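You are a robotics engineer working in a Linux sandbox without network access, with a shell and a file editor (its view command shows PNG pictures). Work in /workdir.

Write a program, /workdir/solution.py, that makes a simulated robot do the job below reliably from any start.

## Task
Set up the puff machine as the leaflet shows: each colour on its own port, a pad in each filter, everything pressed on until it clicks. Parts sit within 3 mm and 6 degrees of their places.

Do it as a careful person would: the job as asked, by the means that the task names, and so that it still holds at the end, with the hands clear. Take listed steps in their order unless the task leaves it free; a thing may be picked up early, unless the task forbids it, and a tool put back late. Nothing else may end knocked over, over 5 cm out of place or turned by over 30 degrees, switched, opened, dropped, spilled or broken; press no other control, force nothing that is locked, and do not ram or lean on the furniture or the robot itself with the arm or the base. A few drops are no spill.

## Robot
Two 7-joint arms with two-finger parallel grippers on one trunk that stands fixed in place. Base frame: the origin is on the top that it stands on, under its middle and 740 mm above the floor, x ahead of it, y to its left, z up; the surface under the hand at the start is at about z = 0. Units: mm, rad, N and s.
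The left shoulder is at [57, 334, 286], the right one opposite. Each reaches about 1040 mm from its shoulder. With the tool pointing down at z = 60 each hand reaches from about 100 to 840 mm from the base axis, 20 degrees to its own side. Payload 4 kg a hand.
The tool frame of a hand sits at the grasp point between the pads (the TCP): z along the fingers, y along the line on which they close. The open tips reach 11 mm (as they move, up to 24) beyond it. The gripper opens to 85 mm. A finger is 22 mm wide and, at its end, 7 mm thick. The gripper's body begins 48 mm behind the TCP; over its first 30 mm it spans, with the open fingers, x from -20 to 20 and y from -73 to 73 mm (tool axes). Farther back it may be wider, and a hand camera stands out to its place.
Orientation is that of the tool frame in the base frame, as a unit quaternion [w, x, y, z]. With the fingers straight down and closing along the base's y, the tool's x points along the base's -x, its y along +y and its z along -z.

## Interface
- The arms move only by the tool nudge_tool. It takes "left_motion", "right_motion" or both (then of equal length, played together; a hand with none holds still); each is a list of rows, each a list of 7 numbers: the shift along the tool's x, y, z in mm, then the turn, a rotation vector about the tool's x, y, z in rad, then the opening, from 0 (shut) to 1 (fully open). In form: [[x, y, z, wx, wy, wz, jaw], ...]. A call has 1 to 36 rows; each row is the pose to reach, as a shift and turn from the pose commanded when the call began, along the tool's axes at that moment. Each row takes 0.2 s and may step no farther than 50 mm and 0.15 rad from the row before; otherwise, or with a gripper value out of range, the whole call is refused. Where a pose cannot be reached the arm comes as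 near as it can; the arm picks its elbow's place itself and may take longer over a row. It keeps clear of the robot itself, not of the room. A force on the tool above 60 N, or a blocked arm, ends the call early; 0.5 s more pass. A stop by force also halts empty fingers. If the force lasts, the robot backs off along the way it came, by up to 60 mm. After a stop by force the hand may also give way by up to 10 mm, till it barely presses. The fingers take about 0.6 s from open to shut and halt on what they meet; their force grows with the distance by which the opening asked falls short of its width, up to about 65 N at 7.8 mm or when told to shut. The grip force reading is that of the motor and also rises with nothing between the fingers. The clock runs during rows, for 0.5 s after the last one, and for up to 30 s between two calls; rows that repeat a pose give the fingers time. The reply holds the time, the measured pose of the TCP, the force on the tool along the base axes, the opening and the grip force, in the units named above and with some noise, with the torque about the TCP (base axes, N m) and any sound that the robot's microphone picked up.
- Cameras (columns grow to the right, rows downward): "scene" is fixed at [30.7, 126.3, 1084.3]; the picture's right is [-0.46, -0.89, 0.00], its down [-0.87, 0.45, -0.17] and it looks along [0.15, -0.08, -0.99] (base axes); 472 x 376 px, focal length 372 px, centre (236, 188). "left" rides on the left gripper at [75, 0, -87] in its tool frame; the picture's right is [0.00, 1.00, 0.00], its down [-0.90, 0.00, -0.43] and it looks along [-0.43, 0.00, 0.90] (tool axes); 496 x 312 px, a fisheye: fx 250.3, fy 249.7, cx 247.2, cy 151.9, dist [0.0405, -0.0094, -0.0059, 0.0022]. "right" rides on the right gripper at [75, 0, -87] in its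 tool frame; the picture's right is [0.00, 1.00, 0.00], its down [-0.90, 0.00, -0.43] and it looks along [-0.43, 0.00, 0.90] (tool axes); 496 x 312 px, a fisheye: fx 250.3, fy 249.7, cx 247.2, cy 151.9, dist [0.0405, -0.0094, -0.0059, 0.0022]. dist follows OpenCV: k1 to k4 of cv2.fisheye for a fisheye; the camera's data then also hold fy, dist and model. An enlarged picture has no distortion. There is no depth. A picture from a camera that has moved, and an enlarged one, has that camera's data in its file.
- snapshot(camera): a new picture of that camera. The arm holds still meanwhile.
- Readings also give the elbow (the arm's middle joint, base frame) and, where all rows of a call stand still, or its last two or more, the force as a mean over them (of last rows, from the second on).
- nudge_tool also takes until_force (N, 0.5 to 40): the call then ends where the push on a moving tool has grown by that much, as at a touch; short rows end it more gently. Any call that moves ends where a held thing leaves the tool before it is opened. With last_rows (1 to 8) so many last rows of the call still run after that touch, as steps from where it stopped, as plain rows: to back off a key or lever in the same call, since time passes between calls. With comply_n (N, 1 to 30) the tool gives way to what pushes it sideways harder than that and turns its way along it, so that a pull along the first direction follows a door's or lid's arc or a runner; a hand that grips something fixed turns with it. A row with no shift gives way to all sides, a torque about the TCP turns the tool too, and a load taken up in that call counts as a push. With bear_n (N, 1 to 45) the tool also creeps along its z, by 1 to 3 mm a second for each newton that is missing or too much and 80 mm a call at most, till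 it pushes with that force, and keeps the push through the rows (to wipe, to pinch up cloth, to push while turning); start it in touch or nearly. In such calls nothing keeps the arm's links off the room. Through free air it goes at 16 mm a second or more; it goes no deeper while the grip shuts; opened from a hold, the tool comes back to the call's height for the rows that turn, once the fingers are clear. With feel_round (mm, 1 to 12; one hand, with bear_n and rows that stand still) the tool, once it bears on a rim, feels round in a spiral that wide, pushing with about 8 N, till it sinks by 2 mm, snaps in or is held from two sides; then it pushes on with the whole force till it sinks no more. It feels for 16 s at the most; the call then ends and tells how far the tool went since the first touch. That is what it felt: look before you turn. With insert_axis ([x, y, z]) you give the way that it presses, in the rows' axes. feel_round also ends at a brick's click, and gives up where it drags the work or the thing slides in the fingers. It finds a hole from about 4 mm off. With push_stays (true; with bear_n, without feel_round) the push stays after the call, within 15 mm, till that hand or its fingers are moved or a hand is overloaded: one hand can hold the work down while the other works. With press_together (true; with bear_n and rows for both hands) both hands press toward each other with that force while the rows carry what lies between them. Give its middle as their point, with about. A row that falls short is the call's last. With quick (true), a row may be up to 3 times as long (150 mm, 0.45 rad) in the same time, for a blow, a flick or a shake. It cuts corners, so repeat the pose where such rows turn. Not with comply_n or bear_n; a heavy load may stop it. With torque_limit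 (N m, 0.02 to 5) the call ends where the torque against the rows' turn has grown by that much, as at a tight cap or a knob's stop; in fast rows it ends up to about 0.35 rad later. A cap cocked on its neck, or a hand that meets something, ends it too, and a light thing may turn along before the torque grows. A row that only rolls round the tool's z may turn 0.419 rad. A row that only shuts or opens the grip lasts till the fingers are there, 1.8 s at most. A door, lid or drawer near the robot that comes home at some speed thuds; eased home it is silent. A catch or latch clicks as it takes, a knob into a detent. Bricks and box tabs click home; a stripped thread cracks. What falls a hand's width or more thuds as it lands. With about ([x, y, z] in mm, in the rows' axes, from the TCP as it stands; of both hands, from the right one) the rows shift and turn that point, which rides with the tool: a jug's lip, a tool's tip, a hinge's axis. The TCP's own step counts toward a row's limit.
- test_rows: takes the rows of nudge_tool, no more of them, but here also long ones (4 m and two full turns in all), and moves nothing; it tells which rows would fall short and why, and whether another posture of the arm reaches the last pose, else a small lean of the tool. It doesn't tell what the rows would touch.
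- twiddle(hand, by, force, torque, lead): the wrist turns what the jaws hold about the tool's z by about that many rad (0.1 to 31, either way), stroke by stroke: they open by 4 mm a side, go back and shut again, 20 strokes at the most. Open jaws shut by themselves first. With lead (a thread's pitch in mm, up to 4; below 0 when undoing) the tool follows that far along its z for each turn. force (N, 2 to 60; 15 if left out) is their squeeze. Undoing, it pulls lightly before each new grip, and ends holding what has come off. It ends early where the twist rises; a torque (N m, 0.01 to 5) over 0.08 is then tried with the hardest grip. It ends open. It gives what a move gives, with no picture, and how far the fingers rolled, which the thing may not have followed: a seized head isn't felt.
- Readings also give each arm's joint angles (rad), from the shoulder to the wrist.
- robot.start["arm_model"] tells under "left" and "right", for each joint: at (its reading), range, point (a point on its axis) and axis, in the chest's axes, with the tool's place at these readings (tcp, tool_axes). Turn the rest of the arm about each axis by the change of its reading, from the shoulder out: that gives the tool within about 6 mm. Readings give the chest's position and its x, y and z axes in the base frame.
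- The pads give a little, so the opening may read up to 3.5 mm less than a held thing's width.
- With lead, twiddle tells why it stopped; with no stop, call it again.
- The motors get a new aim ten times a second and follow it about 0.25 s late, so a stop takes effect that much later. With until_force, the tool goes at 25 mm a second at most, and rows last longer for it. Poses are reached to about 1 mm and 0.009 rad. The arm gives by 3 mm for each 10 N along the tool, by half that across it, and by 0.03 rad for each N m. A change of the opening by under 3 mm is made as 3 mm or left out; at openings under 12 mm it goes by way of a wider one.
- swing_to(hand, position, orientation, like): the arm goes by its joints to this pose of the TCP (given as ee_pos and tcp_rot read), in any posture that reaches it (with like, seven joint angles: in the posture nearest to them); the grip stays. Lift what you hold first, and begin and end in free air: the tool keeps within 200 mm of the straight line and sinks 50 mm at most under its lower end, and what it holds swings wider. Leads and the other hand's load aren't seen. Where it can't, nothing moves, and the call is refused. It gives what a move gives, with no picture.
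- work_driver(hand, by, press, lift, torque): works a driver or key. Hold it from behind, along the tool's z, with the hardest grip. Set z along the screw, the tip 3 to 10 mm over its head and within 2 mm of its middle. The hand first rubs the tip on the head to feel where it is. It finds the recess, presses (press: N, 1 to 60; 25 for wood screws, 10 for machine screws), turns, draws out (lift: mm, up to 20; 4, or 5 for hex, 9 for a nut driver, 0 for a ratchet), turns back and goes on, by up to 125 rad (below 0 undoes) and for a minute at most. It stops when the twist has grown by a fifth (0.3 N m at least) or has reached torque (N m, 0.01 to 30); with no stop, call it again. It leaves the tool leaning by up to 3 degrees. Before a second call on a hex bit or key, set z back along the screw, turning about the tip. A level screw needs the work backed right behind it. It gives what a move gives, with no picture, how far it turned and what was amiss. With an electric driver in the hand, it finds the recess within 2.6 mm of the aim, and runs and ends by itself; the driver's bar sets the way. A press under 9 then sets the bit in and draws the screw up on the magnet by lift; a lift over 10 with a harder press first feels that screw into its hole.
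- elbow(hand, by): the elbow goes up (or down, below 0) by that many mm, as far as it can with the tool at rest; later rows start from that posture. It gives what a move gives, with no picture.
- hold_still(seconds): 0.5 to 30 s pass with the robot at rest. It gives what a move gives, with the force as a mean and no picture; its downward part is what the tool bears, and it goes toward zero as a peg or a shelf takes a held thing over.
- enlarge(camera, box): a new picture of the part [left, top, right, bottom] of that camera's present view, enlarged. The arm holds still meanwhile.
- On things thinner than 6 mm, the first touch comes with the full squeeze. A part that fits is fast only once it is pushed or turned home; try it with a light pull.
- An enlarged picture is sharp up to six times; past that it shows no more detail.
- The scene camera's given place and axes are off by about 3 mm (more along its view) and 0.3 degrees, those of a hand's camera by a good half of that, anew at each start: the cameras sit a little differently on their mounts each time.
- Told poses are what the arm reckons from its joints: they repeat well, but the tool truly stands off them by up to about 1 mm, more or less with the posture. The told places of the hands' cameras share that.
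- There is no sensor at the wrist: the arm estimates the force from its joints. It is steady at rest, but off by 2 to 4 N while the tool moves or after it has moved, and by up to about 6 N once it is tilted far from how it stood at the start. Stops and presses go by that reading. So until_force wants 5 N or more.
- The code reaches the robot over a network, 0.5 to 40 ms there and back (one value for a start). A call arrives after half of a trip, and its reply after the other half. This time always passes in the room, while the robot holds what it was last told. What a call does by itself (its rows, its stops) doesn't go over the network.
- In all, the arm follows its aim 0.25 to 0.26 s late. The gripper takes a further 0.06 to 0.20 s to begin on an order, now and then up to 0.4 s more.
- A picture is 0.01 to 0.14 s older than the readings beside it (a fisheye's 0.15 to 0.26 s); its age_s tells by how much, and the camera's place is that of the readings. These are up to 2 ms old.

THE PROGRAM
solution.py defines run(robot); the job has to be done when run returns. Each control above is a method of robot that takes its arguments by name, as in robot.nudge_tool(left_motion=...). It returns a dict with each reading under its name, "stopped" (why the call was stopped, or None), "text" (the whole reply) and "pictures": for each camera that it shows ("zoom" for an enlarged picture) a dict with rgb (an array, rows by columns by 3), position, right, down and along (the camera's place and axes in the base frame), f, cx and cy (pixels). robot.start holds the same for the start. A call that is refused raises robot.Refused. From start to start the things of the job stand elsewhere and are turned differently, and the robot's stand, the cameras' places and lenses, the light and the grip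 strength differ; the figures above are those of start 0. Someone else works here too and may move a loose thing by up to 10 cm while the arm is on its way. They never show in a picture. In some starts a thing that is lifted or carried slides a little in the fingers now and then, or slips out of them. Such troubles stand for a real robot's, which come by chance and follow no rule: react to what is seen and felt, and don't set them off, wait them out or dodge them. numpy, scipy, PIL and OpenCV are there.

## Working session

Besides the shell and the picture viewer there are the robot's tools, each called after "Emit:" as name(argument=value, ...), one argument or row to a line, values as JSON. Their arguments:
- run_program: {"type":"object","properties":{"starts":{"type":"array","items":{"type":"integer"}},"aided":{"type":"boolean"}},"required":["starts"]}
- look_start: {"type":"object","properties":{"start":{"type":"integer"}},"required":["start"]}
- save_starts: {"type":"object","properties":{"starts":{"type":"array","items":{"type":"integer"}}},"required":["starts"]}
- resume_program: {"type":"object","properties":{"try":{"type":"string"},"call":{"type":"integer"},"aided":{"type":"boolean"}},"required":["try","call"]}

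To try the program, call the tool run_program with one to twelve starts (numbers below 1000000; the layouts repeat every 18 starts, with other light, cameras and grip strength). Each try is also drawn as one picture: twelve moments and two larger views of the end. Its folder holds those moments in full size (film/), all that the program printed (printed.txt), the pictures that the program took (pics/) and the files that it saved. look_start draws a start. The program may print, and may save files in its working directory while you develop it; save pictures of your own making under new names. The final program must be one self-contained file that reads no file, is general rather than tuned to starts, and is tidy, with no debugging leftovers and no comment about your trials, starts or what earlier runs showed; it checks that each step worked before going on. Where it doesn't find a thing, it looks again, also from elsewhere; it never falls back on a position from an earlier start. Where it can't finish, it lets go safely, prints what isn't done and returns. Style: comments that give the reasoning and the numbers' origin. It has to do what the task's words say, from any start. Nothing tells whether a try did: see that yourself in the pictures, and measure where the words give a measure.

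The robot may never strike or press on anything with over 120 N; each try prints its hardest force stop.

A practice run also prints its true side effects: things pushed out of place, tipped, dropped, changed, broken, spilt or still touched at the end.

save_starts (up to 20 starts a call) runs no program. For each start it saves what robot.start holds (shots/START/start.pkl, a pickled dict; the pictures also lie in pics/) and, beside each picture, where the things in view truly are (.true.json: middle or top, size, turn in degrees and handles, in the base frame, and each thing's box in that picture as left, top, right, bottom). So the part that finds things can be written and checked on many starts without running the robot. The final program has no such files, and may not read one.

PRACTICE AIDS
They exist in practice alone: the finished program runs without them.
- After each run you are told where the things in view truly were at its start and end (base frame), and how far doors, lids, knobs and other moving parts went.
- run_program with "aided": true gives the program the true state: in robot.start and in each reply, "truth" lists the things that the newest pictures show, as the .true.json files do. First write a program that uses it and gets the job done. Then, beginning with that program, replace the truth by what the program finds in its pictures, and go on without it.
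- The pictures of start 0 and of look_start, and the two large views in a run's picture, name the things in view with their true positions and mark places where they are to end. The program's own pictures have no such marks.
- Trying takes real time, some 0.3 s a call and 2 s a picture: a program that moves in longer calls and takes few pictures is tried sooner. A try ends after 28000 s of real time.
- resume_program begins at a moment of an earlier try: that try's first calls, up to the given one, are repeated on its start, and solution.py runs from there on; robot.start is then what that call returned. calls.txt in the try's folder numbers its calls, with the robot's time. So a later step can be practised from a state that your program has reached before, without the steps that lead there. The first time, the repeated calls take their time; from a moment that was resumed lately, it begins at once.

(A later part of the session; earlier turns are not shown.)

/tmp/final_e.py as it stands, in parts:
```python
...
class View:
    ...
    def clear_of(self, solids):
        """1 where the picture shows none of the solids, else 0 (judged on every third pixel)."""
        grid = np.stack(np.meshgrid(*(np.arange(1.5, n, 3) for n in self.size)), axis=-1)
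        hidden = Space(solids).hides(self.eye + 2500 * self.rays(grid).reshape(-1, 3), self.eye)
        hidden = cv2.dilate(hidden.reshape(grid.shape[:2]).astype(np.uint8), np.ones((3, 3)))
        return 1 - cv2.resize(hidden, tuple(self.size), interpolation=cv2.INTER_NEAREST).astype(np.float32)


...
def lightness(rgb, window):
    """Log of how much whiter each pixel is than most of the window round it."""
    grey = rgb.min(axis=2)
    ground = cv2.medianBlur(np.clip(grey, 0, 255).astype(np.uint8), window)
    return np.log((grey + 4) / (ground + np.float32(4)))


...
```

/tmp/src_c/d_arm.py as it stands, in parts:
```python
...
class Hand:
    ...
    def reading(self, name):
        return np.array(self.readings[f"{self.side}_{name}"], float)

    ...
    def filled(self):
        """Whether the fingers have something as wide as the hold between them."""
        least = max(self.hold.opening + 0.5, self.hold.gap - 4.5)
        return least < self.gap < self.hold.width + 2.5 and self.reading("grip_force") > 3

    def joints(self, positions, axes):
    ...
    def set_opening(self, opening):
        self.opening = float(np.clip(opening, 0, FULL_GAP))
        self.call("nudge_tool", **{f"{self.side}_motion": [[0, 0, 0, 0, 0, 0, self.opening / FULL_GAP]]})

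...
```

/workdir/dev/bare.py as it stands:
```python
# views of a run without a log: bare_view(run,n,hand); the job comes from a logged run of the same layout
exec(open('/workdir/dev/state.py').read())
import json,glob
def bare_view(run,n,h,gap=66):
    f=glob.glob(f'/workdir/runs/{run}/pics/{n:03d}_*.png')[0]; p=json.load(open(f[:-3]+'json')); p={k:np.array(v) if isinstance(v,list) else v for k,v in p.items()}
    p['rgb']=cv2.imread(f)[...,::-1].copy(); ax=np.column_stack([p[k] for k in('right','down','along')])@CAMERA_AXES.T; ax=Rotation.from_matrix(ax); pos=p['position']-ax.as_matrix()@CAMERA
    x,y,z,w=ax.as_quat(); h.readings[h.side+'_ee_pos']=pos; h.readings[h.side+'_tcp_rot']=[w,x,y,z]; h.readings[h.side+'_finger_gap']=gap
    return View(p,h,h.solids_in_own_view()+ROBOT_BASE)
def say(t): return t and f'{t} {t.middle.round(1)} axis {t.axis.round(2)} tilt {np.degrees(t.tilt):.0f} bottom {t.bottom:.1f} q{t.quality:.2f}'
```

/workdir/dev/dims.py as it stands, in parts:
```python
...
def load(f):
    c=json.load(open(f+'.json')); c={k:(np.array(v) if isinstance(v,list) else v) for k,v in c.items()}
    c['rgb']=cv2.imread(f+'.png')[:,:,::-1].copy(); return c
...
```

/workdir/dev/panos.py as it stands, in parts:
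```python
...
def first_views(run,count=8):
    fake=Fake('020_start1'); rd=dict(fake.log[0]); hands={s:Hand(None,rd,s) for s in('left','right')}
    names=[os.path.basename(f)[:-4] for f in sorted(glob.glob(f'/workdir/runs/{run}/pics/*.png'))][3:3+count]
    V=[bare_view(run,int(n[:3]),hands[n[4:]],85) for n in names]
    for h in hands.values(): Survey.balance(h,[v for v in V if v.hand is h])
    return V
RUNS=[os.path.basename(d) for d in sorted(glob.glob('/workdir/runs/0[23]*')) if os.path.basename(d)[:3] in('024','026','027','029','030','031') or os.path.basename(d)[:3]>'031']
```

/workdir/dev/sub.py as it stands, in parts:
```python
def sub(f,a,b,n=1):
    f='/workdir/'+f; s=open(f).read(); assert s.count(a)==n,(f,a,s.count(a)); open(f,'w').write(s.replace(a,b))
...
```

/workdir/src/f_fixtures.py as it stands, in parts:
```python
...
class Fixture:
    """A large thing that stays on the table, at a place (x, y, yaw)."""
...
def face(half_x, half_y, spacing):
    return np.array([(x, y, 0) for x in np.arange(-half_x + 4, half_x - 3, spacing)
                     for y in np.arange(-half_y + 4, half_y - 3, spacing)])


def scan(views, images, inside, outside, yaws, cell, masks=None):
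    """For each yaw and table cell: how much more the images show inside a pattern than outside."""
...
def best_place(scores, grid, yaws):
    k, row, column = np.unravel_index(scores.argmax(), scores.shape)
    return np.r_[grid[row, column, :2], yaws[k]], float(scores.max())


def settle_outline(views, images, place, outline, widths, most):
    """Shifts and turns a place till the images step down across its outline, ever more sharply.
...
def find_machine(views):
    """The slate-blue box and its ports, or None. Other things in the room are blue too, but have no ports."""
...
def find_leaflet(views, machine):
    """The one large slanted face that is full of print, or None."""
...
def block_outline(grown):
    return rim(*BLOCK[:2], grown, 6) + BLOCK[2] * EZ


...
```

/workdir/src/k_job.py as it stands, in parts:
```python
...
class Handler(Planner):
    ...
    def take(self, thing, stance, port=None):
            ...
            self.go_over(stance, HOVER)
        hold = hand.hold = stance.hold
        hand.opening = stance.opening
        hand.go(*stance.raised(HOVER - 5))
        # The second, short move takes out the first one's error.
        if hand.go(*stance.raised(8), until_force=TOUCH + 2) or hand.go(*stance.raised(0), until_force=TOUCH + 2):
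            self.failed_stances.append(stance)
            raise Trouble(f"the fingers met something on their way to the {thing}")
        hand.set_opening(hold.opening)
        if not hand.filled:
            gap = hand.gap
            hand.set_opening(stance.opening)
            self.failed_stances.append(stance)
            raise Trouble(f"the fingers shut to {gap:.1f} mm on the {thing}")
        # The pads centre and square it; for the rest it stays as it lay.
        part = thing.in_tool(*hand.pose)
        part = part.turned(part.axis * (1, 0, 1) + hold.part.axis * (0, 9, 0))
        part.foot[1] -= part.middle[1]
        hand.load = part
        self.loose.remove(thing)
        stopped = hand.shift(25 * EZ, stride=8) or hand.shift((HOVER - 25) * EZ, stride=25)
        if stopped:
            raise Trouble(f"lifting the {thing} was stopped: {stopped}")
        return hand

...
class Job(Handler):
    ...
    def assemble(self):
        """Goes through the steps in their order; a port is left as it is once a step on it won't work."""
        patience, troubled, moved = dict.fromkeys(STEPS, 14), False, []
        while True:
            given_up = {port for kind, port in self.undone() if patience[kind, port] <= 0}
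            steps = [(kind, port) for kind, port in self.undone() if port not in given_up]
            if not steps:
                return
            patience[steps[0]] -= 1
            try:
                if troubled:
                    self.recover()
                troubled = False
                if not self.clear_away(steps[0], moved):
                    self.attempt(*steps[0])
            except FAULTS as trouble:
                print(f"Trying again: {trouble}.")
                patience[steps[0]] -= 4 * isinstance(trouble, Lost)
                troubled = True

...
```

View /tmp/a.png

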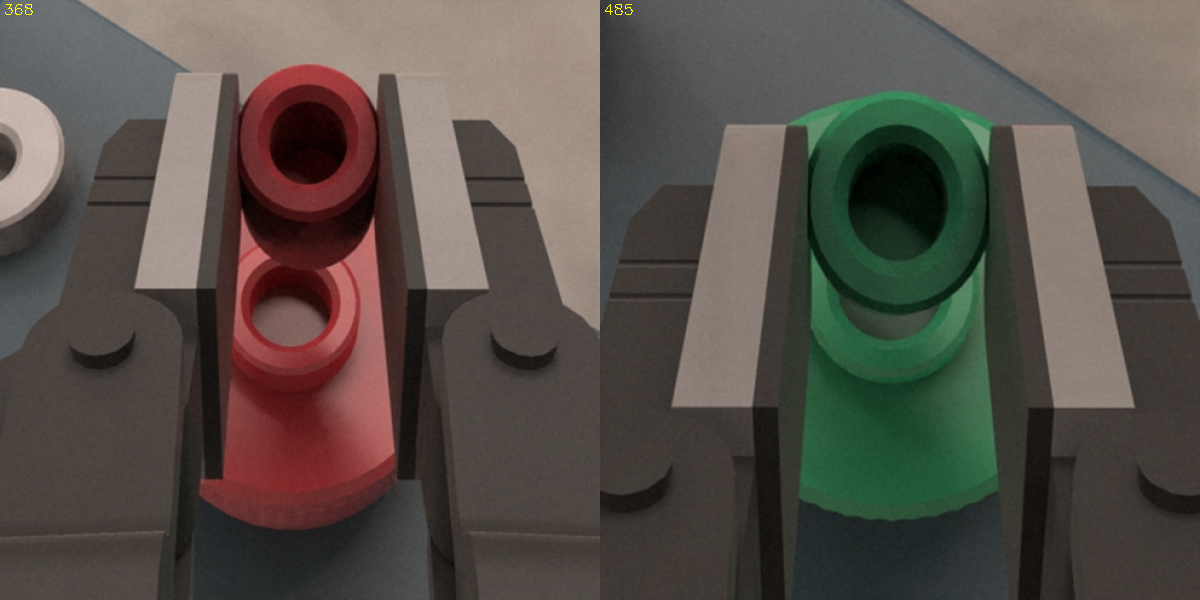

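```bash
cd /workdir; cat > /tmp/g3.py <<'E'
import pickle,glob,numpy as np
n=0
for f in sorted(glob.glob('runs/0[12]*/log.pkl')):
    L=pickle.load(open(f,'rb'))
    for side in('left','right'):
        cur=85; seq=[]
        for k,r in enumerate(L):
            if 'clock' not in r: continue
            m=r.get('args',{}).get(side+'_motion')
            if m: 
                new=round(m[-1][6]*85,1)
                if new!=cur:
                    if 13<cur<24.5 and seq and seq[0][1]>3:
                        n+=1; F=np.array([s[1] for s in seq])
                        if F.max()>21 or F.min()<4: print(f.split('/')[1],side,cur,k,' '.join(f'{g}/{x:.0f}' for g,x in seq[:14]))
                    cur=new; seq=[]
            seq.append((r[side+'_finger_gap'],r[side+'_grip_force']))
print(n)
E
python /tmp/g3.py
```

```text
014_start0 left 14.0 310 16.4/12 16.4/13 16.4/12 16.4/12 16.4/13 16.4/13 18.0/23 18.7/27 18.7/28 18.7/26 18.7/27 18.7/27 18.7/27 18.7/27
014_start0 right 14.0 349 16.4/10 16.4/10 16.4/10 16.4/11 18.7/27 18.7/26 18.7/26 18.7/26 18.7/27 18.7/27 18.7/27 18.7/27 18.7/28 18.7/27
014_start5 right 14.0 293 16.4/12 16.4/13 16.4/12 16.4/12 18.7/23 18.7/22 18.7/23 18.7/24 18.7/23 18.7/23 18.7/23 18.7/24 18.7/23 18.7/23
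015_start1 right 14.0 308 16.3/13 16.3/12 16.3/13 16.3/13 16.3/12 18.1/22 18.4/26 18.4/26
015_start3 left 14.0 252 16.4/13 16.4/13 16.4/14 16.4/13 16.4/13 16.4/14 16.4/13 18.5/32 18.5/34 18.5/33
015_start5 left 14.0 830 16.4/12 16.4/12 16.4/12 16.4/12 16.4/12 16.4/13 16.4/12 17.6/18 18.3/23 18.7/24 18.7/24 18.7/24
015_start5 right 14.0 281 16.4/12 16.4/13 16.4/13 16.4/13 16.4/13 17.6/18 18.3/23 18.3/24
018_start1 left 14.0 740 16.3/15 16.3/16 16.3/16 16.3/15 16.3/15 17.7/21 18.4/26 18.8/27
018_start3 left 14.0 510 16.4/13 16.4/14 16.4/14 16.4/13 16.4/14 16.4/13 18.5/32 18.5/33 18.9/33
018_start5 left 14.0 326 16.8/11 16.8/11 16.8/10 16.8/11 16.8/10 18.3/24 18.3/25 18.3/25 18.3/25 18.3/25
018_start5 right 14.0 286 16.4/12 16.4/12 16.4/12 16.4/12 16.4/12 17.6/18 18.3/22 18.3/23
019_start1 left 14.0 323 16.3/12 16.3/12 16.3/12 16.3/13 16.3/12 16.3/13 18.4/24 18.4/28
019_start2 left 14.0 364 15.8/21 15.5/17 15.5/16 15.5/17 15.5/17 15.5/16 15.5/16 15.5/17 18.7/43 18.7/42 18.7/42 18.7/42
019_start2 left 21.0 493 22.7/9 22.3/0 22.3/0
019_start3 left 14.0 294 16.1/16 16.1/16 16.1/15 16.1/16 16.1/16 16.1/16 16.1/15 18.9/32 18.9/32
019_start3 right 14.0 334 16.4/12 16.4/14 16.4/12 16.4/14 16.4/13 16.4/13 16.4/13 16.4/12 18.9/32 18.9/32
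019_start5 left 21.0 344 21.1/24
019_start5 left 14.0 402 16.8/11 16.8/12 16.8/11 16.8/11 16.8/11 16.8/11 16.8/11 16.8/11 18.7/26 18.7/26 18.7/26 18.7/26 18.7/26 18.7/26
019_start5 right 14.0 290 16.4/12 16.4/12 16.4/12 16.4/11 16.4/12 16.4/12 18.3/21 18.3/23
020_start1 left 14.0 358 16.3/13 16.3/13 16.3/13 16.3/13 16.3/13 16.3/12 16.3/13 16.3/13 18.4/30 18.4/30 18.8/29 18.8/30
020_start1 left 14.0 408 16.3/14 16.3/15 16.3/15 16.3/15 16.3/15 16.3/15 16.3/15 18.4/24 18.8/30
020_start13 left 14.0 301 16.0/14 16.0/14 16.0/14 16.0/14 16.0/14 16.0/14 18.5/27 18.9/27 18.9/28 18.9/27
020_start13 right 14.0 333 16.4/10 16.4/10 16.4/10 16.4/10 16.4/10 16.4/10 18.9/28 18.9/28
020_start17 left 14.0 342 16.8/11 16.8/11 16.8/12 16.8/12 16.8/11 16.8/11 18.9/20 18.9/22 18.9/21 18.9/22
020_start17 right 14.0 299 16.4/12 16.4/12 16.4/12 16.4/12 16.4/12 16.4/12 18.5/21 18.5/23
020_start2 left 14.0 347 15.1/27 14.0/0 14.0/0
020_start2 left 14.0 370 15.8/13 15.8/13 15.8/14 15.8/13 15.8/13 15.8/13 18.7/41 18.7/40
020_start2 left 14.0 412 15.8/17 15.8/17 15.8/17 15.8/17 15.8/17 15.8/16 15.8/16 15.8/16 15.8/17 15.8/17 18.7/34 18.7/44 18.7/43 18.7/43
020_start6 left 14.0 316 16.1/12 16.1/12 16.1/12 16.1/12 16.1/12 16.1/13 18.7/33 18.7/32 18.5/33 18.5/33
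020_start6 right 14.0 352 16.4/13 16.4/13 16.4/13 16.4/12 16.4/12 16.4/12 18.7/35 18.7/36
020_start8 left 14.0 376 16.1/14 16.1/14 16.1/13 16.1/14 16.1/14 16.1/13 18.9/31 18.9/31
020_start8 right 14.0 320 16.3/15 16.3/13 16.3/14 16.3/13 16.3/13 16.3/13 16.3/14 16.3/14 18.9/31 18.9/32
021_start0 left 14.0 532 16.0/14 16.0/14 16.0/15 16.0/15 16.0/14 16.0/14 18.4/28 18.7/30
021_start0 left 14.0 592 16.4/12 16.4/11 16.4/11 16.4/11 16.4/12 16.4/11 16.4/11 16.4/11 18.7/27 18.7/28
021_start4 left 14.0 507 16.5/11 16.5/11 16.5/12 16.5/12 16.5/12 16.5/12 18.8/28 18.8/28
021_start4 right 14.0 562 16.0/12 16.0/12 16.0/13 16.0/12 16.0/12 16.0/12 18.5/27 18.5/28
021_start9 left 14.0 351 16.4/11 16.4/11 16.4/11 16.4/11 16.4/11 16.4/11 18.8/31 18.8/30
021_start9 right 14.0 406 16.0/10 16.0/11 16.0/11 16.0/10 16.0/11 16.0/11 18.4/32 18.4/32
022_start10 left 14.0 314 16.4/12 16.4/12 16.4/12 16.4/12 16.4/12 16.4/12 18.4/22 18.8/23
022_start10 right 14.0 354 16.4/10 16.4/11 16.4/11 16.4/11 16.4/10 16.4/10 16.4/11 18.4/19 18.4/21
022_start11 left 14.0 357 16.7/10 16.7/10 16.7/11 16.7/10 16.7/10 16.7/10 18.4/25 18.4/25 18.4/25 18.4/25 18.4/25 18.4/26 18.4/25 18.4/25
022_start11 left 14.0 393 16.3/12 16.3/12 16.3/12 16.3/12 16.3/12 16.3/12 18.4/23 18.4/24
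022_start12 left 14.0 370 16.4/14 16.4/14 16.4/15 16.4/15 16.4/15 16.4/14 16.4/15 18.4/23 18.4/24
022_start12 right 14.0 313 16.4/15 16.4/15 16.4/15 16.4/15 16.4/15 16.4/15 18.4/24 18.8/25
022_start14 left 14.0 321 16.6/11 16.6/11 16.6/11 16.6/11 16.6/11 16.6/11 18.9/18 18.9/24
022_start15 left 14.0 293 13.2/47
022_start15 left 14.0 355 16.0/16 16.0/16 16.0/16 16.0/16 16.0/16 16.0/16 16.0/16 16.0/16 18.8/37 18.8/37
022_start15 right 14.0 316 16.0/13 16.0/13 16.0/13 16.0/13 16.0/13 16.0/13 16.0/13 16.0/13 18.4/34 18.4/34
022_start17 left 14.0 328 16.8/11 16.8/10 16.8/10 16.4/11 16.4/10 16.4/11 18.5/22 18.9/22 18.9/23 18.9/23 18.9/22 18.9/22 18.9/22 18.9/22
022_start17 right 14.0 284 16.4/12 16.4/12 16.4/11 16.4/12 16.4/12 16.4/12 18.5/21 18.5/23
022_start7 left 14.0 335 16.0/14 16.0/13 16.0/14 16.0/13 16.0/13 16.0/13 16.0/14 16.0/14 16.0/13 16.0/14 18.5/22 18.5/24
022_start7 right 14.0 293 16.4/13 16.4/13 16.4/12 16.4/13 16.4/13 16.4/13 18.9/28 18.5/27
022_start9 left 14.0 298 16.4/12 16.4/12 16.4/12 16.4/11 16.4/11 16.4/11 18.8/30 18.8/29
022_start9 right 14.0 353 16.0/11 16.0/11 16.0/11 16.0/11 16.0/11 16.0/11 18.8/32 18.8/32
023_start12 right 14.0 396 16.4/16 16.4/16 16.4/15 16.4/15 16.4/16 16.4/15 18.8/24 18.8/26
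023_start12 right 14.0 500 16.4/14 16.4/14 16.4/15 16.4/15 16.4/15 16.4/15 16.4/14 18.4/24 18.8/24
023_start7 left 14.0 531 16.4/11 16.4/12 16.4/12 16.4/11 16.4/11 16.4/12 16.4/12 18.5/25 18.9/25
023_start7 right 14.0 443 16.4/13 16.4/12 16.4/13 16.4/13 16.4/13 16.4/13 18.9/25 18.9/25
023_start9 left 14.0 362 16.4/12 16.4/11 16.4/11 16.4/12 16.4/12 16.4/11 18.8/34 18.8/33
023_start9 right 14.0 417 16.0/11 16.0/11 16.0/11 16.0/11 16.0/10 16.0/11 18.4/28 18.4/33
025_start12 left 14.0 344 16.4/15 16.4/14 16.4/14 16.4/14 16.4/15 16.4/15 16.4/14 18.4/23 18.8/24
025_start12 right 14.0 287 16.4/16 16.4/16 16.4/15 16.4/15 16.4/16 16.4/16 18.4/24 18.8/25
025_start16 left 14.0 306 17.1/8 17.1/8 17.1/9 13.7/0
025_start16 left 14.0 331 16.7/11 16.7/10 16.7/10 16.7/11 16.7/10 14.1/0 14.1/0 14.1/0 14.1/0 14.1/0 14.1/0
025_start7 left 14.0 338 16.0/14 16.0/14 16.0/14 16.0/13 16.0/14 16.0/13 16.0/14 16.0/14 16.0/14 16.0/14 18.5/26 18.5/26
025_start7 right 14.0 296 16.0/14 16.4/13 16.4/13 16.4/13 16.4/13 16.4/13 18.9/28 18.9/28
025_start908 left 22.6 360 24.3/7 24.3/8 24.3/8 24.3/8 24.3/8 22.4/0
025_start908 right 14.0 300 15.9/13 15.9/13 15.9/12 15.9/12 15.9/12 15.9/12 15.9/12 15.9/12 18.4/25 18.9/27 18.9/26 18.9/28 18.9/27 18.9/27
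025_start908 right 14.0 390 15.9/11 15.9/11 15.9/10 15.9/11 15.9/11 15.9/12 18.4/24 18.4/25
028_start6018 right 14.0 342 16.9/9 16.9/9 16.9/9 14.0/0
028_start6026 left 14.0 358 16.3/13 16.3/13 16.3/12 16.3/13 16.3/12 16.3/12 18.9/26 18.9/26
028_start6026 right 14.0 321 16.6/13 16.6/13 16.6/12 16.6/13 16.6/13 16.6/12 16.6/13 16.6/13 18.9/23 18.9/23 18.9/22 18.9/22 18.9/22 18.9/23
124
```

```bash
cd /workdir; cat > /tmp/e1.py <<'E'
exec(open('/workdir/dev/sub.py').read())
sub('src/d_arm.py','''        least = max(self.hold.opening + 0.5, self.hold.gap - 4.5)
        return least < self.gap < self.hold.width + 2.5 and self.reading("grip_force") > 3
''','''        return self.hold.gap - 4.5 < self.gap < self.hold.width + 2.5 and self.reading("grip_force") > 3
''')
sub('src/k_job.py','''        hand.set_opening(hold.opening)
        if not hand.filled:
''','''        hand.set_opening(hold.opening)
        # Rubber gives way at 8 to 17 N, but now and then the fingers go on to squeeze as if it were
        # rigid, which may pop it out. Easing off by their least step and shutting again ends that.
        for _ in range(3):
            if thing.kind == "seal" and hand.reading("grip_force") > 22:
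                hand.set_opening(hold.opening + 3)
                hand.set_opening(hold.opening)
        if not hand.filled:
''')
sub('src/k_job.py','dict.fromkeys(STEPS, 14)','dict.fromkeys(STEPS, 30)')
sub('src/k_job.py','-= 4 * isinstance(trouble, Lost)','-= 9 * isinstance(trouble, Lost)')
E
python /tmp/e1.py; cat dev/sub.py; cat src/f_fixtures.py
```

```text
def sub(f,a,b,n=1):
    f='/workdir/'+f; s=open(f).read(); assert s.count(a)==n,(f,a,s.count(a)); open(f,'w').write(s.replace(a,b))
def between(f,a,b,new):
    f='/workdir/'+f; s=open(f).read(); i=s.index(a); j=s.index(b,i) if b else len(s); open(f,'w').write(s[:i]+new+s[j:])


# ---------------------------------------------------------------- machine, blocks and leaflet

MACHINE = np.array([117.5, 45, 42])         # half length, half width, height
BLOCK = np.array([105, 26, 24])
BLOCK_HOLES = (-90, -70, -45, 0, 45, 70, 90)    # four of these, by which way round it lies
# The leaflet is an A3 board that leans back by 30 degrees; its frame sits at its lower edge.
BOARD = np.array([210, 297])
BOARD_AXES = np.column_stack([EX, (0, 0.5, 0.866), (0, -0.866, 0.5)])


class Fixture:
    """A large thing that stays on the table, at a place (x, y, yaw)."""

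    def __init__(self, kind, place):
        self.kind, self.place = kind, np.array(place, float)
        self.origin, self.axes = np.r_[place[:2], 0], about_z(place[2])
        self.size = (MACHINE if kind == "machine" else BLOCK).astype(float)
        self.top = float(self.size[2])

    def carries(self, point):
        """Whether its flat top is under the point."""
        return self.kind != "leaflet" and bool((np.abs((point - self.origin) @ self.axes)[:2] < self.size[:2]).all())

    def corners(self):
        """Points on the table that it surely covers."""
        xs, ys = ((-200, 200), (0, 150)) if self.kind == "leaflet" else np.outer(self.size[:2], (-1, 1))
        return self.origin + np.array(list(itertools.product(xs, ys, [0]))) @ self.axes.T

    def solids(self):
        local = [box(self.size * (-1, -1, 0), self.size)]
        if self.kind == "machine":          # the tabs that it is screwed down by
            local.append(box((-self.size[0] - 11, -24, 0), (self.size[0] + 11, 24, 5)))
        if self.kind == "leaflet":          # board and stand, with spare room: it is placed less exactly
            local = [box((-216, 0, -12), (216, 303, 6), axes=BOARD_AXES), box((-216, 80, 0), (216, 195, 130))]
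        return moved(local, self.origin, self.axes)


def table_grid(cell):
    """Points of the table's plane as far as the arms reach, x down the rows."""
    x, y = np.meshgrid(np.arange(-100, 1150, cell), np.arange(-900, 900, cell), indexing="ij")
    return np.dstack([x, y, 0 * x])


def mosaic(views, images, points, masks=None):
    """The mean of what the views show at the points; near views count most."""
    total, weight = 0, 1e-9
    for k, (view, image) in enumerate(zip(views, images)):
        seen = view.sample(view.free if masks is None else masks[k], points) > 0.99
        seen = seen * 300 / np.linalg.norm(points - view.eye, axis=-1)
        total, weight = total + seen ** 2 * view.sample(image, points), weight + seen ** 2
    return (total / weight).astype(np.float32)


def rim(half_x, half_y, grown, spacing):
    """Points round a rectangle, pushed outward by grown; their order doesn't depend on that."""
    xs, ys = (np.linspace(-half + 4, half - 4, int(2 * half / spacing) + 1) for half in (half_x, half_y))
    return np.array([(x, side * (half_y + grown), 0) for x in xs for side in (-1, 1)]
                    + [(side * (half_x + grown), y, 0) for y in ys for side in (-1, 1)])


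def face(half_x, half_y, spacing):
    return np.array([(x, y, 0) for x in np.arange(-half_x + 4, half_x - 3, spacing)
                     for y in np.arange(-half_y + 4, half_y - 3, spacing)])


def scan(views, images, inside, outside, yaws, cell, masks=None):
    """For each yaw and table cell: how much more the images show inside a pattern than outside."""
    grid = table_grid(cell)
    points = np.vstack([inside, outside])
    weights = np.r_[np.full(len(inside), 1 / len(inside)), np.full(len(outside), -1 / len(outside))]
    reach = int(np.hypot(points[:, 0], points[:, 1]).max() / cell) + 2
    scores = np.zeros((len(yaws), *grid.shape[:2]), np.float32)
    heights = points[:, 2].round()
    for height in np.unique(heights):
        layer = mosaic(views, images, grid + height * EZ, masks)
        for k, yaw in enumerate(yaws):
            kernel = np.zeros((2 * reach + 1, 2 * reach + 1), np.float32)
            cells = np.round(points[heights == height] @ about_z(yaw).T / cell).astype(int) + reach
            np.add.at(kernel, (cells[:, 0], cells[:, 1]), weights[heights == height])
            scores[k] += cv2.filter2D(layer, -1, kernel, borderType=cv2.BORDER_CONSTANT)
    return scores, grid


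def best_place(scores, grid, yaws):
    k, row, column = np.unravel_index(scores.argmax(), scores.shape)
    return np.r_[grid[row, column, :2], yaws[k]], float(scores.max())


def settle_outline(views, images, place, outline, widths, most):
    """Shifts and turns a place till the images step down across its outline, ever more sharply.

    outline(grown) gives its points; a step counts up to most. Returns the place and the mean step.
    """
    steps = np.array(list(itertools.product((0, -0.5, 0.5, -1, 1), repeat=3)))
    for width in widths:
        pairs = np.array([outline(-width), outline(width)])
        tried = place + steps * width * (1, 1, 1 / np.hypot(pairs[..., 0], pairs[..., 1]).max())
        inner, outer = (points @ np.swapaxes(about_z(tried[:, 2]), 1, 2) + tried[:, None] * (1, 1, 0)
                        for points in pairs)
        total, count = 0, 1e-9
        for view, image in zip(views, images):
            seen = np.minimum(view.sample(view.free, inner), view.sample(view.free, outer)).min(axis=0) > 0.99
            step = np.clip(view.sample(image, inner) - view.sample(image, outer), -most / 4, most)
            total, count = total + (step * seen).sum(axis=1), count + seen.sum()
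        place = tried[np.argmax(total)]
    return place, float(np.max(total) / count)


def find_ports(views, machine):
    """The three rings on its top by colour, or None if one of them doesn't show."""
    tops = machine.origin + (np.mgrid[-110:110:1.0, -35:35:1.0, 55:56].reshape(3, 220, 70).T @ machine.axes.T)
    ring = cv2.circle(np.zeros((33, 33), np.float32), (16, 16), 11, 1, 8)
    ports = {}
    # Blurred into the blue round it, each ring still shows at least twice as strongly as this.
    for colour, least in (("red", 0.15), ("green", 0.06), ("white", 0.2)):
        images = [lightness(view.rgb, 31) if colour == "white" else tint(view.rgb, colour) for view in views]
        shown = cv2.filter2D(mosaic(views, images, tops), -1, ring / ring.sum(), borderType=cv2.BORDER_CONSTANT)
        if shown.max() < least:
            return None
        ports[colour] = tops[np.unravel_index(shown.argmax(), shown.shape)] * (1, 1, 0) + machine.top * EZ
    return ports


def find_machine(views):
    """The slate-blue box and its ports, or None. Other things in the room are blue too, but have no ports."""
    blue = [np.clip(tint(view.rgb, "blue"), 0, 0.2) for view in views]
    yaws, top = np.radians(np.arange(0, 180, 4)), MACHINE[2] * EZ
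    scores, grid = scan(views, blue, face(*MACHINE[:2], 5) + top, rim(*MACHINE[:2], 20, 5) + top, yaws, 5)
    for _ in range(12):
        rough, score = best_place(scores, grid, yaws)
        if score < 0.04:
            break
        place, _ = settle_outline(views, blue, rough, lambda grown: rim(*MACHINE[:2], grown, 8) + top, (8, 5, 3), 0.2)
        machine = Fixture("machine", place)
        ports = find_ports(views, machine)
        if ports:
            return machine, ports
        scores[:, np.linalg.norm(grid[..., :2] - rough[:2], axis=-1) < MACHINE[0]] = 0
    return None


def find_leaflet(views, machine):
    """The one large slanted face that is full of print, or None."""
    greys = [view.rgb.mean(axis=2) + 5 for view in views]
    paper = [cv2.morphologyEx(grey, cv2.MORPH_CLOSE, np.ones((15, 15))) for grey in greys]
    ink = [np.clip(1 - grey / blank - 0.08, 0, 0.25) for grey, blank in zip(greys, paper)]
    masks = [view.clear_of(view.robot_solids + machine.solids()) for view in views]

    def on_board(points):
        points = (points + BOARD[1] / 2 * EY) @ BOARD_AXES.T
        return np.column_stack([points[:, :2], np.maximum(points[:, 2], 0)])

    def outline(grown, spacing=14):
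        return on_board(rim(BOARD[0], BOARD[1] / 2, grown, spacing))

    inside = on_board(face(BOARD[0], BOARD[1] / 2, 36))
    inside = np.vstack([inside, inside + 12 * EX, inside + 24 * EX])
    yaws = np.radians(np.arange(0, 360, 6))
    scores, grid = scan(views, ink, inside, np.vstack([outline(25, 36), outline(50, 36)]), yaws, 10, masks)
    for k, yaw in enumerate(yaws):      # it is there to be read: its face is toward the machine
        scores[k][(machine.origin - grid) @ about_z(yaw)[:, 1] > -50] = 0
    place, score = best_place(scores, grid, yaws)
    if score < 0.015:
        return None
    place, _ = settle_outline(views, [np.log(blank) for blank in paper], place, outline,
                              (24, 24, 16, 16, 10, 6, 4, 3), 0.2)
    return Fixture("leaflet", place)


def block_outline(grown):
    return rim(*BLOCK[:2], grown, 6) + BLOCK[2] * EZ


def find_blocks(views, others):
    """Long pale tops, at most two."""
    solids = [solid for other in others for solid in other.solids()]
    masks = [view.clear_of(view.robot_solids + solids) for view in views]
    pale = [np.clip(lightness(view.rgb, 71), -0.05, 0.25) for view in views]
    yaws = np.radians(np.arange(0, 180, 4))
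    scores, grid = scan(views, pale, face(*BLOCK[:2], 4) + BLOCK[2] * EZ, block_outline(12), yaws, 4, masks)
    blocks = []
    for _ in range(6):
        place, score = best_place(scores, grid, yaws)
        if score < 0.08 or len(blocks) == 2:
            break
        place, step = settle_outline(views, [np.log(view.rgb.min(axis=2) + 4) for view in views], place,
                                     block_outline, (6, 4, 3, 2), 0.3)
        block = Fixture("block", place)
        scores[:, (np.abs((grid - block.origin) @ block.axes)[..., :2] < BLOCK[:2] + (70, 25)).all(axis=-1)] = 0
        if step > 0.1:
            blocks.append(block)
    return blocks


def find_table(views, fixtures, known):
    """Goes outward from known points on the table to its edges; gives two opposite corners.

    The table is a plain rectangle square to the machine. At its edge, whether a wall or a drop
    lies beyond, the shade steps by 8 % and more along a straight line; on its top by under 3 %.
    """
    axes, solids = fixtures[0].axes[:, :2], [solid for fixture in fixtures for solid in fixture.solids()]
    masks = [view.clear_of(view.robot_solids + solids) for view in views]
    bounds = np.array([(known @ axes).min(axis=0), (known @ axes).max(axis=0)])
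    corners = bounds.copy()
    for end, k in itertools.product((0, 1), repeat=2):
        outward = bounds[end, k] + (2 * end - 1) * np.arange(-8, 500, 4.0)
        points = outward[:, None, None] * axes[:, k] + np.arange(*bounds[:, 1 - k], 20)[:, None] * axes[:, 1 - k]
        shades = np.ma.hstack([np.ma.array(np.log(view.sample(view.rgb, points) + 5),
                                           mask=np.dstack([view.sample(mask, points) < 0.99] * 3))
                               for view, mask in zip(views, masks)])
        steps = np.abs(shades[4:] - shades[:-4]).max(axis=2)
        plain = (np.ma.median(steps, axis=1).filled(1) < 0.035) & (steps.count(axis=1) > 12)
        corners[end, k] = outward[2 + np.cumprod(plain).sum()]
    return corners @ axes.T
```

```bash
cd /workdir; cat dev/panos.py; nproc; cat dev/state.py | head -40
```

```text
# the first panorama of any run, from its saved pictures
exec(open('/workdir/dev/bare.py').read())
import os
def first_views(run,count=8):
    fake=Fake('020_start1'); rd=dict(fake.log[0]); hands={s:Hand(None,rd,s) for s in('left','right')}
    names=[os.path.basename(f)[:-4] for f in sorted(glob.glob(f'/workdir/runs/{run}/pics/*.png'))][3:3+count]
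    V=[bare_view(run,int(n[:3]),hands[n[4:]],85) for n in names]
    for h in hands.values(): Survey.balance(h,[v for v in V if v.hand is h])
    return V
RUNS=[os.path.basename(d) for d in sorted(glob.glob('/workdir/runs/0[23]*')) if os.path.basename(d)[:3] in('024','026','027','029','030','031') or os.path.basename(d)[:3]>'031']
2
# states(run): the saved states; job_at(run,state): a Job as it was then; job.robot replays from there
exec(open('/workdir/dev/grab.py').read())
def states(run): return pickle.load(open(f'/workdir/runs/{run}/states.pkl','rb'))
mk=lambda t:Thing(t[0],'glass' if t[0]=='flow tube' else t[1],*t[2:4]).rated(t[4])
def job_at(run,d,fake=None):
    fake=fake or Fake(run); fake.k=d['k']-1; job=Job(fake); job.fake=fake
    for k,p,s in d['fix']: x=Fixture(k,p); x.size=s; job.fixtures.append(x)
    job.loose=[mk(t) for t in d['loose']]; job.stacks={c:[mk(t) for t in s] for c,s in d['stacks'].items()}; job.indoors=d['indoors']; job.table_axes=d['axes']
    job.rests=dict(zip(job.hands,d['rests'])); job.hands[0].readings.update(d['readings']); job.last_seen=dict(d['last_seen'])
    for h,(e,c),(l,o,hold) in zip(job.hands,d['cams'],d['loads']):
        h.camera_error,h.colour_cast=e,c; h.load=l and mk(l); h.opening=o; h.hold=hold and Hold(mk(hold[0]),*hold[1:])
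    for h,b in zip(job.hands,d.get('bias',())): h.bias=b
    return job
def view_at(job,k):
    r=job.fake.reply(k); h=job.hands[r['args']['camera']=='right']
    v=View(list(r['pictures'].values())[0],h,h.solids_in_own_view()+job.other(h).solids()+ROBOT_BASE); v.truth=r.get('truth',[]); return v
def true_name(th):
    name={'cup':'filter cup','cover':'filter cover'}.get(th.kind,th.kind); return {'pad':'filter pad','flow tube':'flow tube'}.get(th.kind,f'{th.colour} {name}')
def versus(th,truth):
    T=[t for t in truth if t['name']==true_name(th)]; s=f'q{th.quality:.2f} tilt {np.degrees(th.tilt):.1f}'
    if not T: return s
    t=min(T,key=lambda t:np.linalg.norm(t['centre']-th.middle)); return s+f"/{t['tilt']} d{(th.middle-t['centre']).round(1).tolist()}"
```

```bash
cd /workdir; cat > /tmp/bl.py <<'E'
exec(open('/workdir/dev/panos.py').read())
import sys
R=[r for r in RUNS if r[:3] in('024','026','027','029','030','031')]
for run in R[int(sys.argv[1])::2]:
    V=first_views(run); m,_=find_machine(V); lf=find_leaflet(V,m); others=[m,lf]
    solids=[s for o in others for s in o.solids()]
    masks=[v.clear_of(v.robot_solids+solids) for v in V]
    pale=[np.clip(lightness(v.rgb,71),-0.05,0.25) for v in V]
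    yaws=np.radians(np.arange(0,180,4))
    scores,grid=scan(V,pale,face(*BLOCK[:2],4)+BLOCK[2]*EZ,block_outline(12),yaws,4,masks)
    out=[]
    for _ in range(5):
        place,score=best_place(scores,grid,yaws)
        if score<0.06: break
        place,step=settle_outline(V,[np.log(v.rgb.min(axis=2)+4) for v in V],place,block_outline,(6,4,3,2),0.3)
        b=Fixture('block',place); scores[:,(np.abs((grid-b.origin)@b.axes)[...,:2]<BLOCK[:2]+(70,25)).all(axis=-1)]=0
        out.append(f'{score:.2f}/{step:.2f}')
    print(run,int(run.split('start')[1])%18,' '.join(out),flush=True)
E
(OMP_NUM_THREADS=1 timeout 560 python /tmp/bl.py 0 > /tmp/bl0.txt 2>&1 &  OMP_NUM_THREADS=1 timeout 560 python /tmp/bl.py 1 > /tmp/bl1.txt 2>&1; wait); cat /tmp/bl0.txt /tmp/bl1.txt | sort -k2 -n
```

```text
024_start504 0 0.25/0.24 0.23/0.22 0.13/0.01 0.10/0.04 0.10/0.08
027_start6012 0 0.26/0.26 0.24/0.25 0.12/0.05 0.10/0.04 0.09/0.05
030_start8010 0 0.26/0.24 0.23/0.25 0.10/0.04 0.10/0.01 0.09/0.06
024_start1009 1 0.26/0.22 0.21/0.20 0.12/0.04 0.12/0.06 0.11/0.06
027_start6013 1 0.26/0.25 0.22/0.21 0.12/0.02 0.11/0.06 0.09/0.02
029_start7021 1 0.26/0.25 0.22/0.20 0.12/0.04 0.11/0.04 0.10/0.02
029_start7039 1 0.26/0.27 0.22/0.24 0.13/0.10 0.12/0.01 0.10/0.03
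030_start8011 1 0.26/0.28 0.21/0.24 0.11/0.08 0.10/0.03 0.10/0.04
031_start9001 1 0.26/0.27 0.21/0.22 0.12/0.04 0.12/0.05 0.12/0.02
031_start9019 1 0.26/0.24 0.22/0.23 0.12/0.08 0.09/0.03 0.09/0.03
031_start9037 1 0.26/0.26 0.21/0.23 0.12/0.10 0.11/0.03 0.09/0.03
026_start2000 2 0.23/0.16 0.20/0.15 0.13/0.02 0.12/0.07 0.10/0.04
027_start6014 2 0.24/0.21 0.21/0.16 0.12/0.05 0.11/0.10 0.11/0.09
029_start7022 2 0.23/0.22 0.20/0.18 0.13/0.05 0.12/0.10 0.11/0.02
030_start8012 2 0.24/0.22 0.20/0.20 0.14/0.11 0.11/0.01 0.10/0.05
031_start9002 2 0.21/0.20 0.20/0.16 0.15/0.02 0.13/0.02 0.12/0.04
024_start201 3 0.25/0.22 0.23/0.21 0.12/0.10 0.09/0.01 0.09/0.04
026_start4017 3 0.26/0.26 0.23/0.23 0.11/0.10 0.10/0.04 0.10/0.01
029_start7023 3 0.25/0.21 0.22/0.21 0.11/0.04 0.11/0.01 0.10/0.04
030_start8013 3 0.26/0.28 0.23/0.23 0.10/0.05 0.10/0.09 0.09/0.01
024_start706 4 0.25/0.23 0.24/0.23 0.11/0.04 0.09/0.10 0.09/0.04
027_start6016 4 0.25/0.24 0.24/0.22 0.12/0.06 0.11/0.05 0.11/0.04
029_start7042 4 0.25/0.25 0.24/0.24 0.14/0.07 0.12/0.03 0.11/0.04
030_start8014 4 0.25/0.27 0.24/0.24 0.12/0.06 0.10/0.06 0.10/0.02
031_start9004 4 0.25/0.23 0.24/0.22 0.10/0.05 0.10/0.01 0.08/0.08
024_start1211 5 0.26/0.21 0.22/0.23 0.10/0.04 0.09/0.09 0.09/0.02
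026_start4001 5 0.25/0.21 0.22/0.18 0.10/0.03 0.09/0.05 0.09/0.05
026_start5009 5 0.26/0.25 0.22/0.25 0.12/0.05 0.11/0.02 0.11/0.06
029_start7025 5 0.25/0.21 0.22/0.24 0.13/0.07 0.12/0.05 0.12/0.04
030_start8015 5 0.25/0.23 0.21/0.24 0.13/0.05 0.12/0.07 0.10/0.01
026_start2004 6 0.25/0.23 0.24/0.19 0.14/0.07 0.11/0.05 0.10/0.07
027_start6018 6 0.26/0.25 0.24/0.24 0.12/0.01 0.11/0.04 0.09/0.07
029_start7026 6 0.25/0.25 0.24/0.22 0.10/0.04 0.09/0.06 0.09/0.01
030_start8016 6 0.26/0.27 0.24/0.25 0.11/0.05 0.11/0.01 0.09/0.08
024_start403 7 0.26/0.23 0.23/0.23 0.11/0.04 0.11/0.11 0.11/0.11
027_start6019 7 0.26/0.24 0.23/0.22 0.12/0.05 0.12/0.09 0.11/0.12
030_start8017 7 0.27/0.28 0.24/0.26 0.12/0.11 0.11/0.08 0.10/0.01
024_start908 8 0.26/0.23 0.22/0.25 0.11/0.01 0.11/0.01 0.11/0.10
026_start2006 8 0.26/0.29 0.22/0.25 0.11/0.10 0.10/0.03 0.09/0.01
026_start3032 8 0.26/0.28 0.22/0.23 0.11/0.05 0.11/0.01 0.10/0.09
026_start3050 8 0.26/0.28 0.22/0.24 0.13/0.05 0.12/0.05 0.11/0.11
029_start7028 8 0.26/0.27 0.22/0.25 0.14/0.09 0.11/0.06 0.10/0.03
030_start8018 8 0.26/0.28 0.23/0.25 0.13/0.02 0.12/0.02 0.11/0.05
026_start2007 9 0.26/0.27 0.22/0.22 0.11/0.05 0.10/0.08 0.10/0.01
029_start7029 9 0.26/0.28 0.22/0.25 0.11/0.08 0.11/0.01 0.10/0.01
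030_start8019 9 0.26/0.25 0.22/0.23 0.11/0.10 0.10/0.05 0.10/0.01
024_start100 10 0.27/0.27 0.23/0.25 0.12/0.06 0.11/0.07 0.10/0.05
027_start6022 10 0.27/0.27 0.21/0.24 0.13/0.08 0.13/0.05 0.12/0.05
030_start8020 10 0.26/0.23 0.22/0.24 0.11/0.03 0.10/0.04 0.09/0.01
024_start605 11 0.25/0.20 0.22/0.21 0.15/0.09 0.12/0.04 0.09/0.02
027_start6023 11 0.26/0.27 0.22/0.25 0.10/0.03 0.10/0.03 0.09/0.07
031_start9011 11 0.26/0.26 0.23/0.24 0.11/0.05 0.10/0.04 0.09/0.01
024_start1110 12 0.26/0.27 0.23/0.24 0.14/0.08 0.13/0.10 0.10/0.11
027_start6024 12 0.25/0.22 0.22/0.20 0.15/0.07 0.09/0.10 0.09/0.02
031_start9012 12 0.26/0.24 0.23/0.23 0.16/0.05 0.13/0.04 0.13/0.05
026_start2011 13 0.26/0.26 0.23/0.21 0.12/0.04 0.08/0.05 0.08/0.03
029_start7033 13 0.27/0.26 0.23/0.21 0.09/0.04 0.09/0.05 0.08/0.01
030_start8023 13 0.26/0.23 0.21/0.17 0.12/0.01 0.10/0.02 0.10/0.04
031_start9013 13 0.27/0.27 0.22/0.21 0.09/0.05 0.09/0.05 0.07/0.05
024_start302 14 0.26/0.27 0.23/0.23 0.11/0.02 0.10/0.06 0.10/0.09
027_start6026 14 0.26/0.26 0.23/0.21 0.11/0.08 0.10/0.01 0.10/0.05
031_start9014 14 0.26/0.26 0.24/0.24 0.14/0.02 0.13/0.02 0.12/0.05
024_start807 15 0.26/0.24 0.23/0.26 0.12/0.09 0.11/0.01 0.10/0.02
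027_start6027 15 0.26/0.26 0.24/0.25 0.14/0.03 0.13/0.05 0.13/0.07
031_start9015 15 0.26/0.24 0.23/0.25 0.11/0.11 0.10/0.04 0.09/0.03
026_start2014 16 0.23/0.23 0.16/0.11 0.14/0.02 0.13/0.04 0.12/0.02
027_start6028 16 0.23/0.25 0.16/0.12 0.13/0.10 0.12/0.05 0.12/0.04
029_start7036 16 0.23/0.23 0.16/0.11 0.13/0.08 0.12/0.05 0.12/0.02
031_start9016 16 0.23/0.23 0.16/0.11 0.13/0.01 0.13/0.06 0.11/0.04
026_start2015 17 0.25/0.21 0.23/0.22 0.11/0.04 0.10/0.04 0.10/0.01
029_start7037 17 0.25/0.26 0.23/0.26 0.10/0.06 0.09/0.03 0.09/0.06
031_start9017 17 0.25/0.22 0.21/0.20 0.10/0.04 0.09/0.03 0.09/0.02
```

```bash
cd /workdir; cat > /tmp/e2.py <<'E'
exec(open('/workdir/dev/sub.py').read())
sub('src/f_fixtures.py','''        if step > 0.1:
''','''        if score + step > 0.25:     # a patch of sunlight is about as pale, but has no sharp edge all round
''')
E
python /tmp/e2.py; python dev/build.py dev/x_log.py dev/x_run.py
```

```text
(no output)
```

Emit:
run_program(
  starts=[9001,9013],
  aided=true,
)

```text
start 9001: the program ran to its end; ended at 829 s after 493 calls; force stops 0; side effects: none; picture: runs/035_start9001/film.png
truly, at the start (base frame, mm): filter pad middle [367.0, 121.0, 7.0], turned 73.0 degrees; filter pad middle [381.0, -150.0, 7.0], turned -52.0 degrees; green filter cup middle [262.0, 101.0, 15.0], turned 151.0 degrees; green filter cover middle [154.0, -447.0, 15.0], turned 128.0 degrees; green seal middle [248.0, -354.0, 10.0], turned 156.0 degrees; green e-cigarette middle [300.0, 270.0, 56.0], turned -90.0 degrees; red filter cup middle [367.0, -194.0, 15.0], turned 25.0 degrees; red filter cover middle [158.0, -12.0, 15.0], turned 11.0 degrees; red seal middle [361.0, 112.0, 23.0], turned 179.0 degrees; red e-cigarette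 middle [289.0, -392.0, 56.0], turned -92.0 degrees; flow tube middle [287.0, -437.0, 58.0], turned -92.0 degrees; puff machine leaflet middle [584.0, -68.0, 133.0], turned -82.0 degrees; parts block middle [290.0, -347.0, 12.0], turned -92.0 degrees; parts block middle [300.0, 225.0, 12.0], turned -90.0 degrees
truly, at the end (base frame, mm): filter pad middle [265.0, 27.0, 75.0], turned 96.0 degrees; filter pad middle [264.0, -58.0, 75.0], turned -81.0 degrees; green filter cup middle [265.0, 28.0, 59.0], turned 89.0 degrees; green filter cover middle [265.0, 27.0, 83.0], turned 128.0 degrees; green seal middle [265.0, 27.0, 101.0], turned 37.0 degrees; green e-cigarette middle [265.0, 27.0, 152.0], turned -85.0 degrees; red filter cup middle [265.0, -58.0, 59.0], turned 19.0 degrees; red filter cover middle [265.0, -58.0, 83.0], turned -4.0 degrees; red seal middle [265.0, -58.0, 101.0], turned 38.0 degrees; red e-cigarette middle [265.0, -58.0, 151.0], turned -97.0 degrees; flow tube middle [265.0, -134.0, 90.0], turned -101.0 degrees; puff machine leaflet middle [584.0, -68.0, 133.0], turned -82.0 degrees
[211] set down red seal at [475. 350.  10.]
Trying again: the fingers shut to 0.0 mm on the green cover.
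Trying again: the green cover is no longer where it was.
[349] set down green seal at [475. 350.  10.]
cpu 158 snaps 9 swings 21

start 9013: the program ran to its end; ended at 695 s after 461 calls; force stops 0; side effects: none; picture: runs/035_start9013/film.png
truly, at the start (base frame, mm): filter pad middle [137.0, 173.0, 7.0], turned 162.0 degrees; filter pad middle [489.0, -413.0, 7.0], turned -108.0 degrees; green filter cup middle [410.0, -204.0, 15.0], turned -131.0 degrees; green filter cover middle [139.0, -409.0, 15.0], turned -141.0 degrees; green seal middle [197.0, -616.0, 10.0], turned 28.0 degrees; green e-cigarette middle [403.0, 89.0, 56.0], turned -119.0 degrees; red filter cup middle [207.0, -248.0, 15.0], turned 1.0 degrees; red filter cover middle [148.0, -132.0, 15.0], turned 98.0 degrees; red seal middle [137.0, 135.0, 9.0], turned -109.0 degrees; red e-cigarette middle [343.0, -531.0, 56.0], turned -94.0 degrees; flow tube middle [339.0, -576.0, 58.0], turned -94.0 degrees; puff machine leaflet middle [599.0, -137.0, 133.0], turned -84.0 degrees; parts block middle [382.0, 49.0, 12.0], turned -119.0 degrees; parts block middle [346.0, -486.0, 12.0], turned -94.0 degrees
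truly, at the end (base frame, mm): filter pad middle [315.0, -122.0, 75.0], turned 157.0 degrees; filter pad middle [315.0, -209.0, 75.0], turned -108.0 degrees; green filter cup middle [315.0, -122.0, 59.0], turned -155.0 degrees; green filter cover middle [315.0, -122.0, 83.0], turned -156.0 degrees; green seal middle [315.0, -122.0, 101.0], turned -24.0 degrees; green e-cigarette middle [315.0, -122.0, 151.0], turned -93.0 degrees; red filter cup middle [315.0, -208.0, 59.0], turned 16.0 degrees; red filter cover middle [315.0, -208.0, 83.0], turned 132.0 degrees; red seal middle [315.0, -208.0, 101.0], turned 69.0 degrees; red e-cigarette middle [315.0, -208.0, 151.0], turned 26.0 degrees; flow tube middle [315.0, -284.0, 90.0], turned 10.0 degrees
cpu 97 snaps 9 swings 17
```

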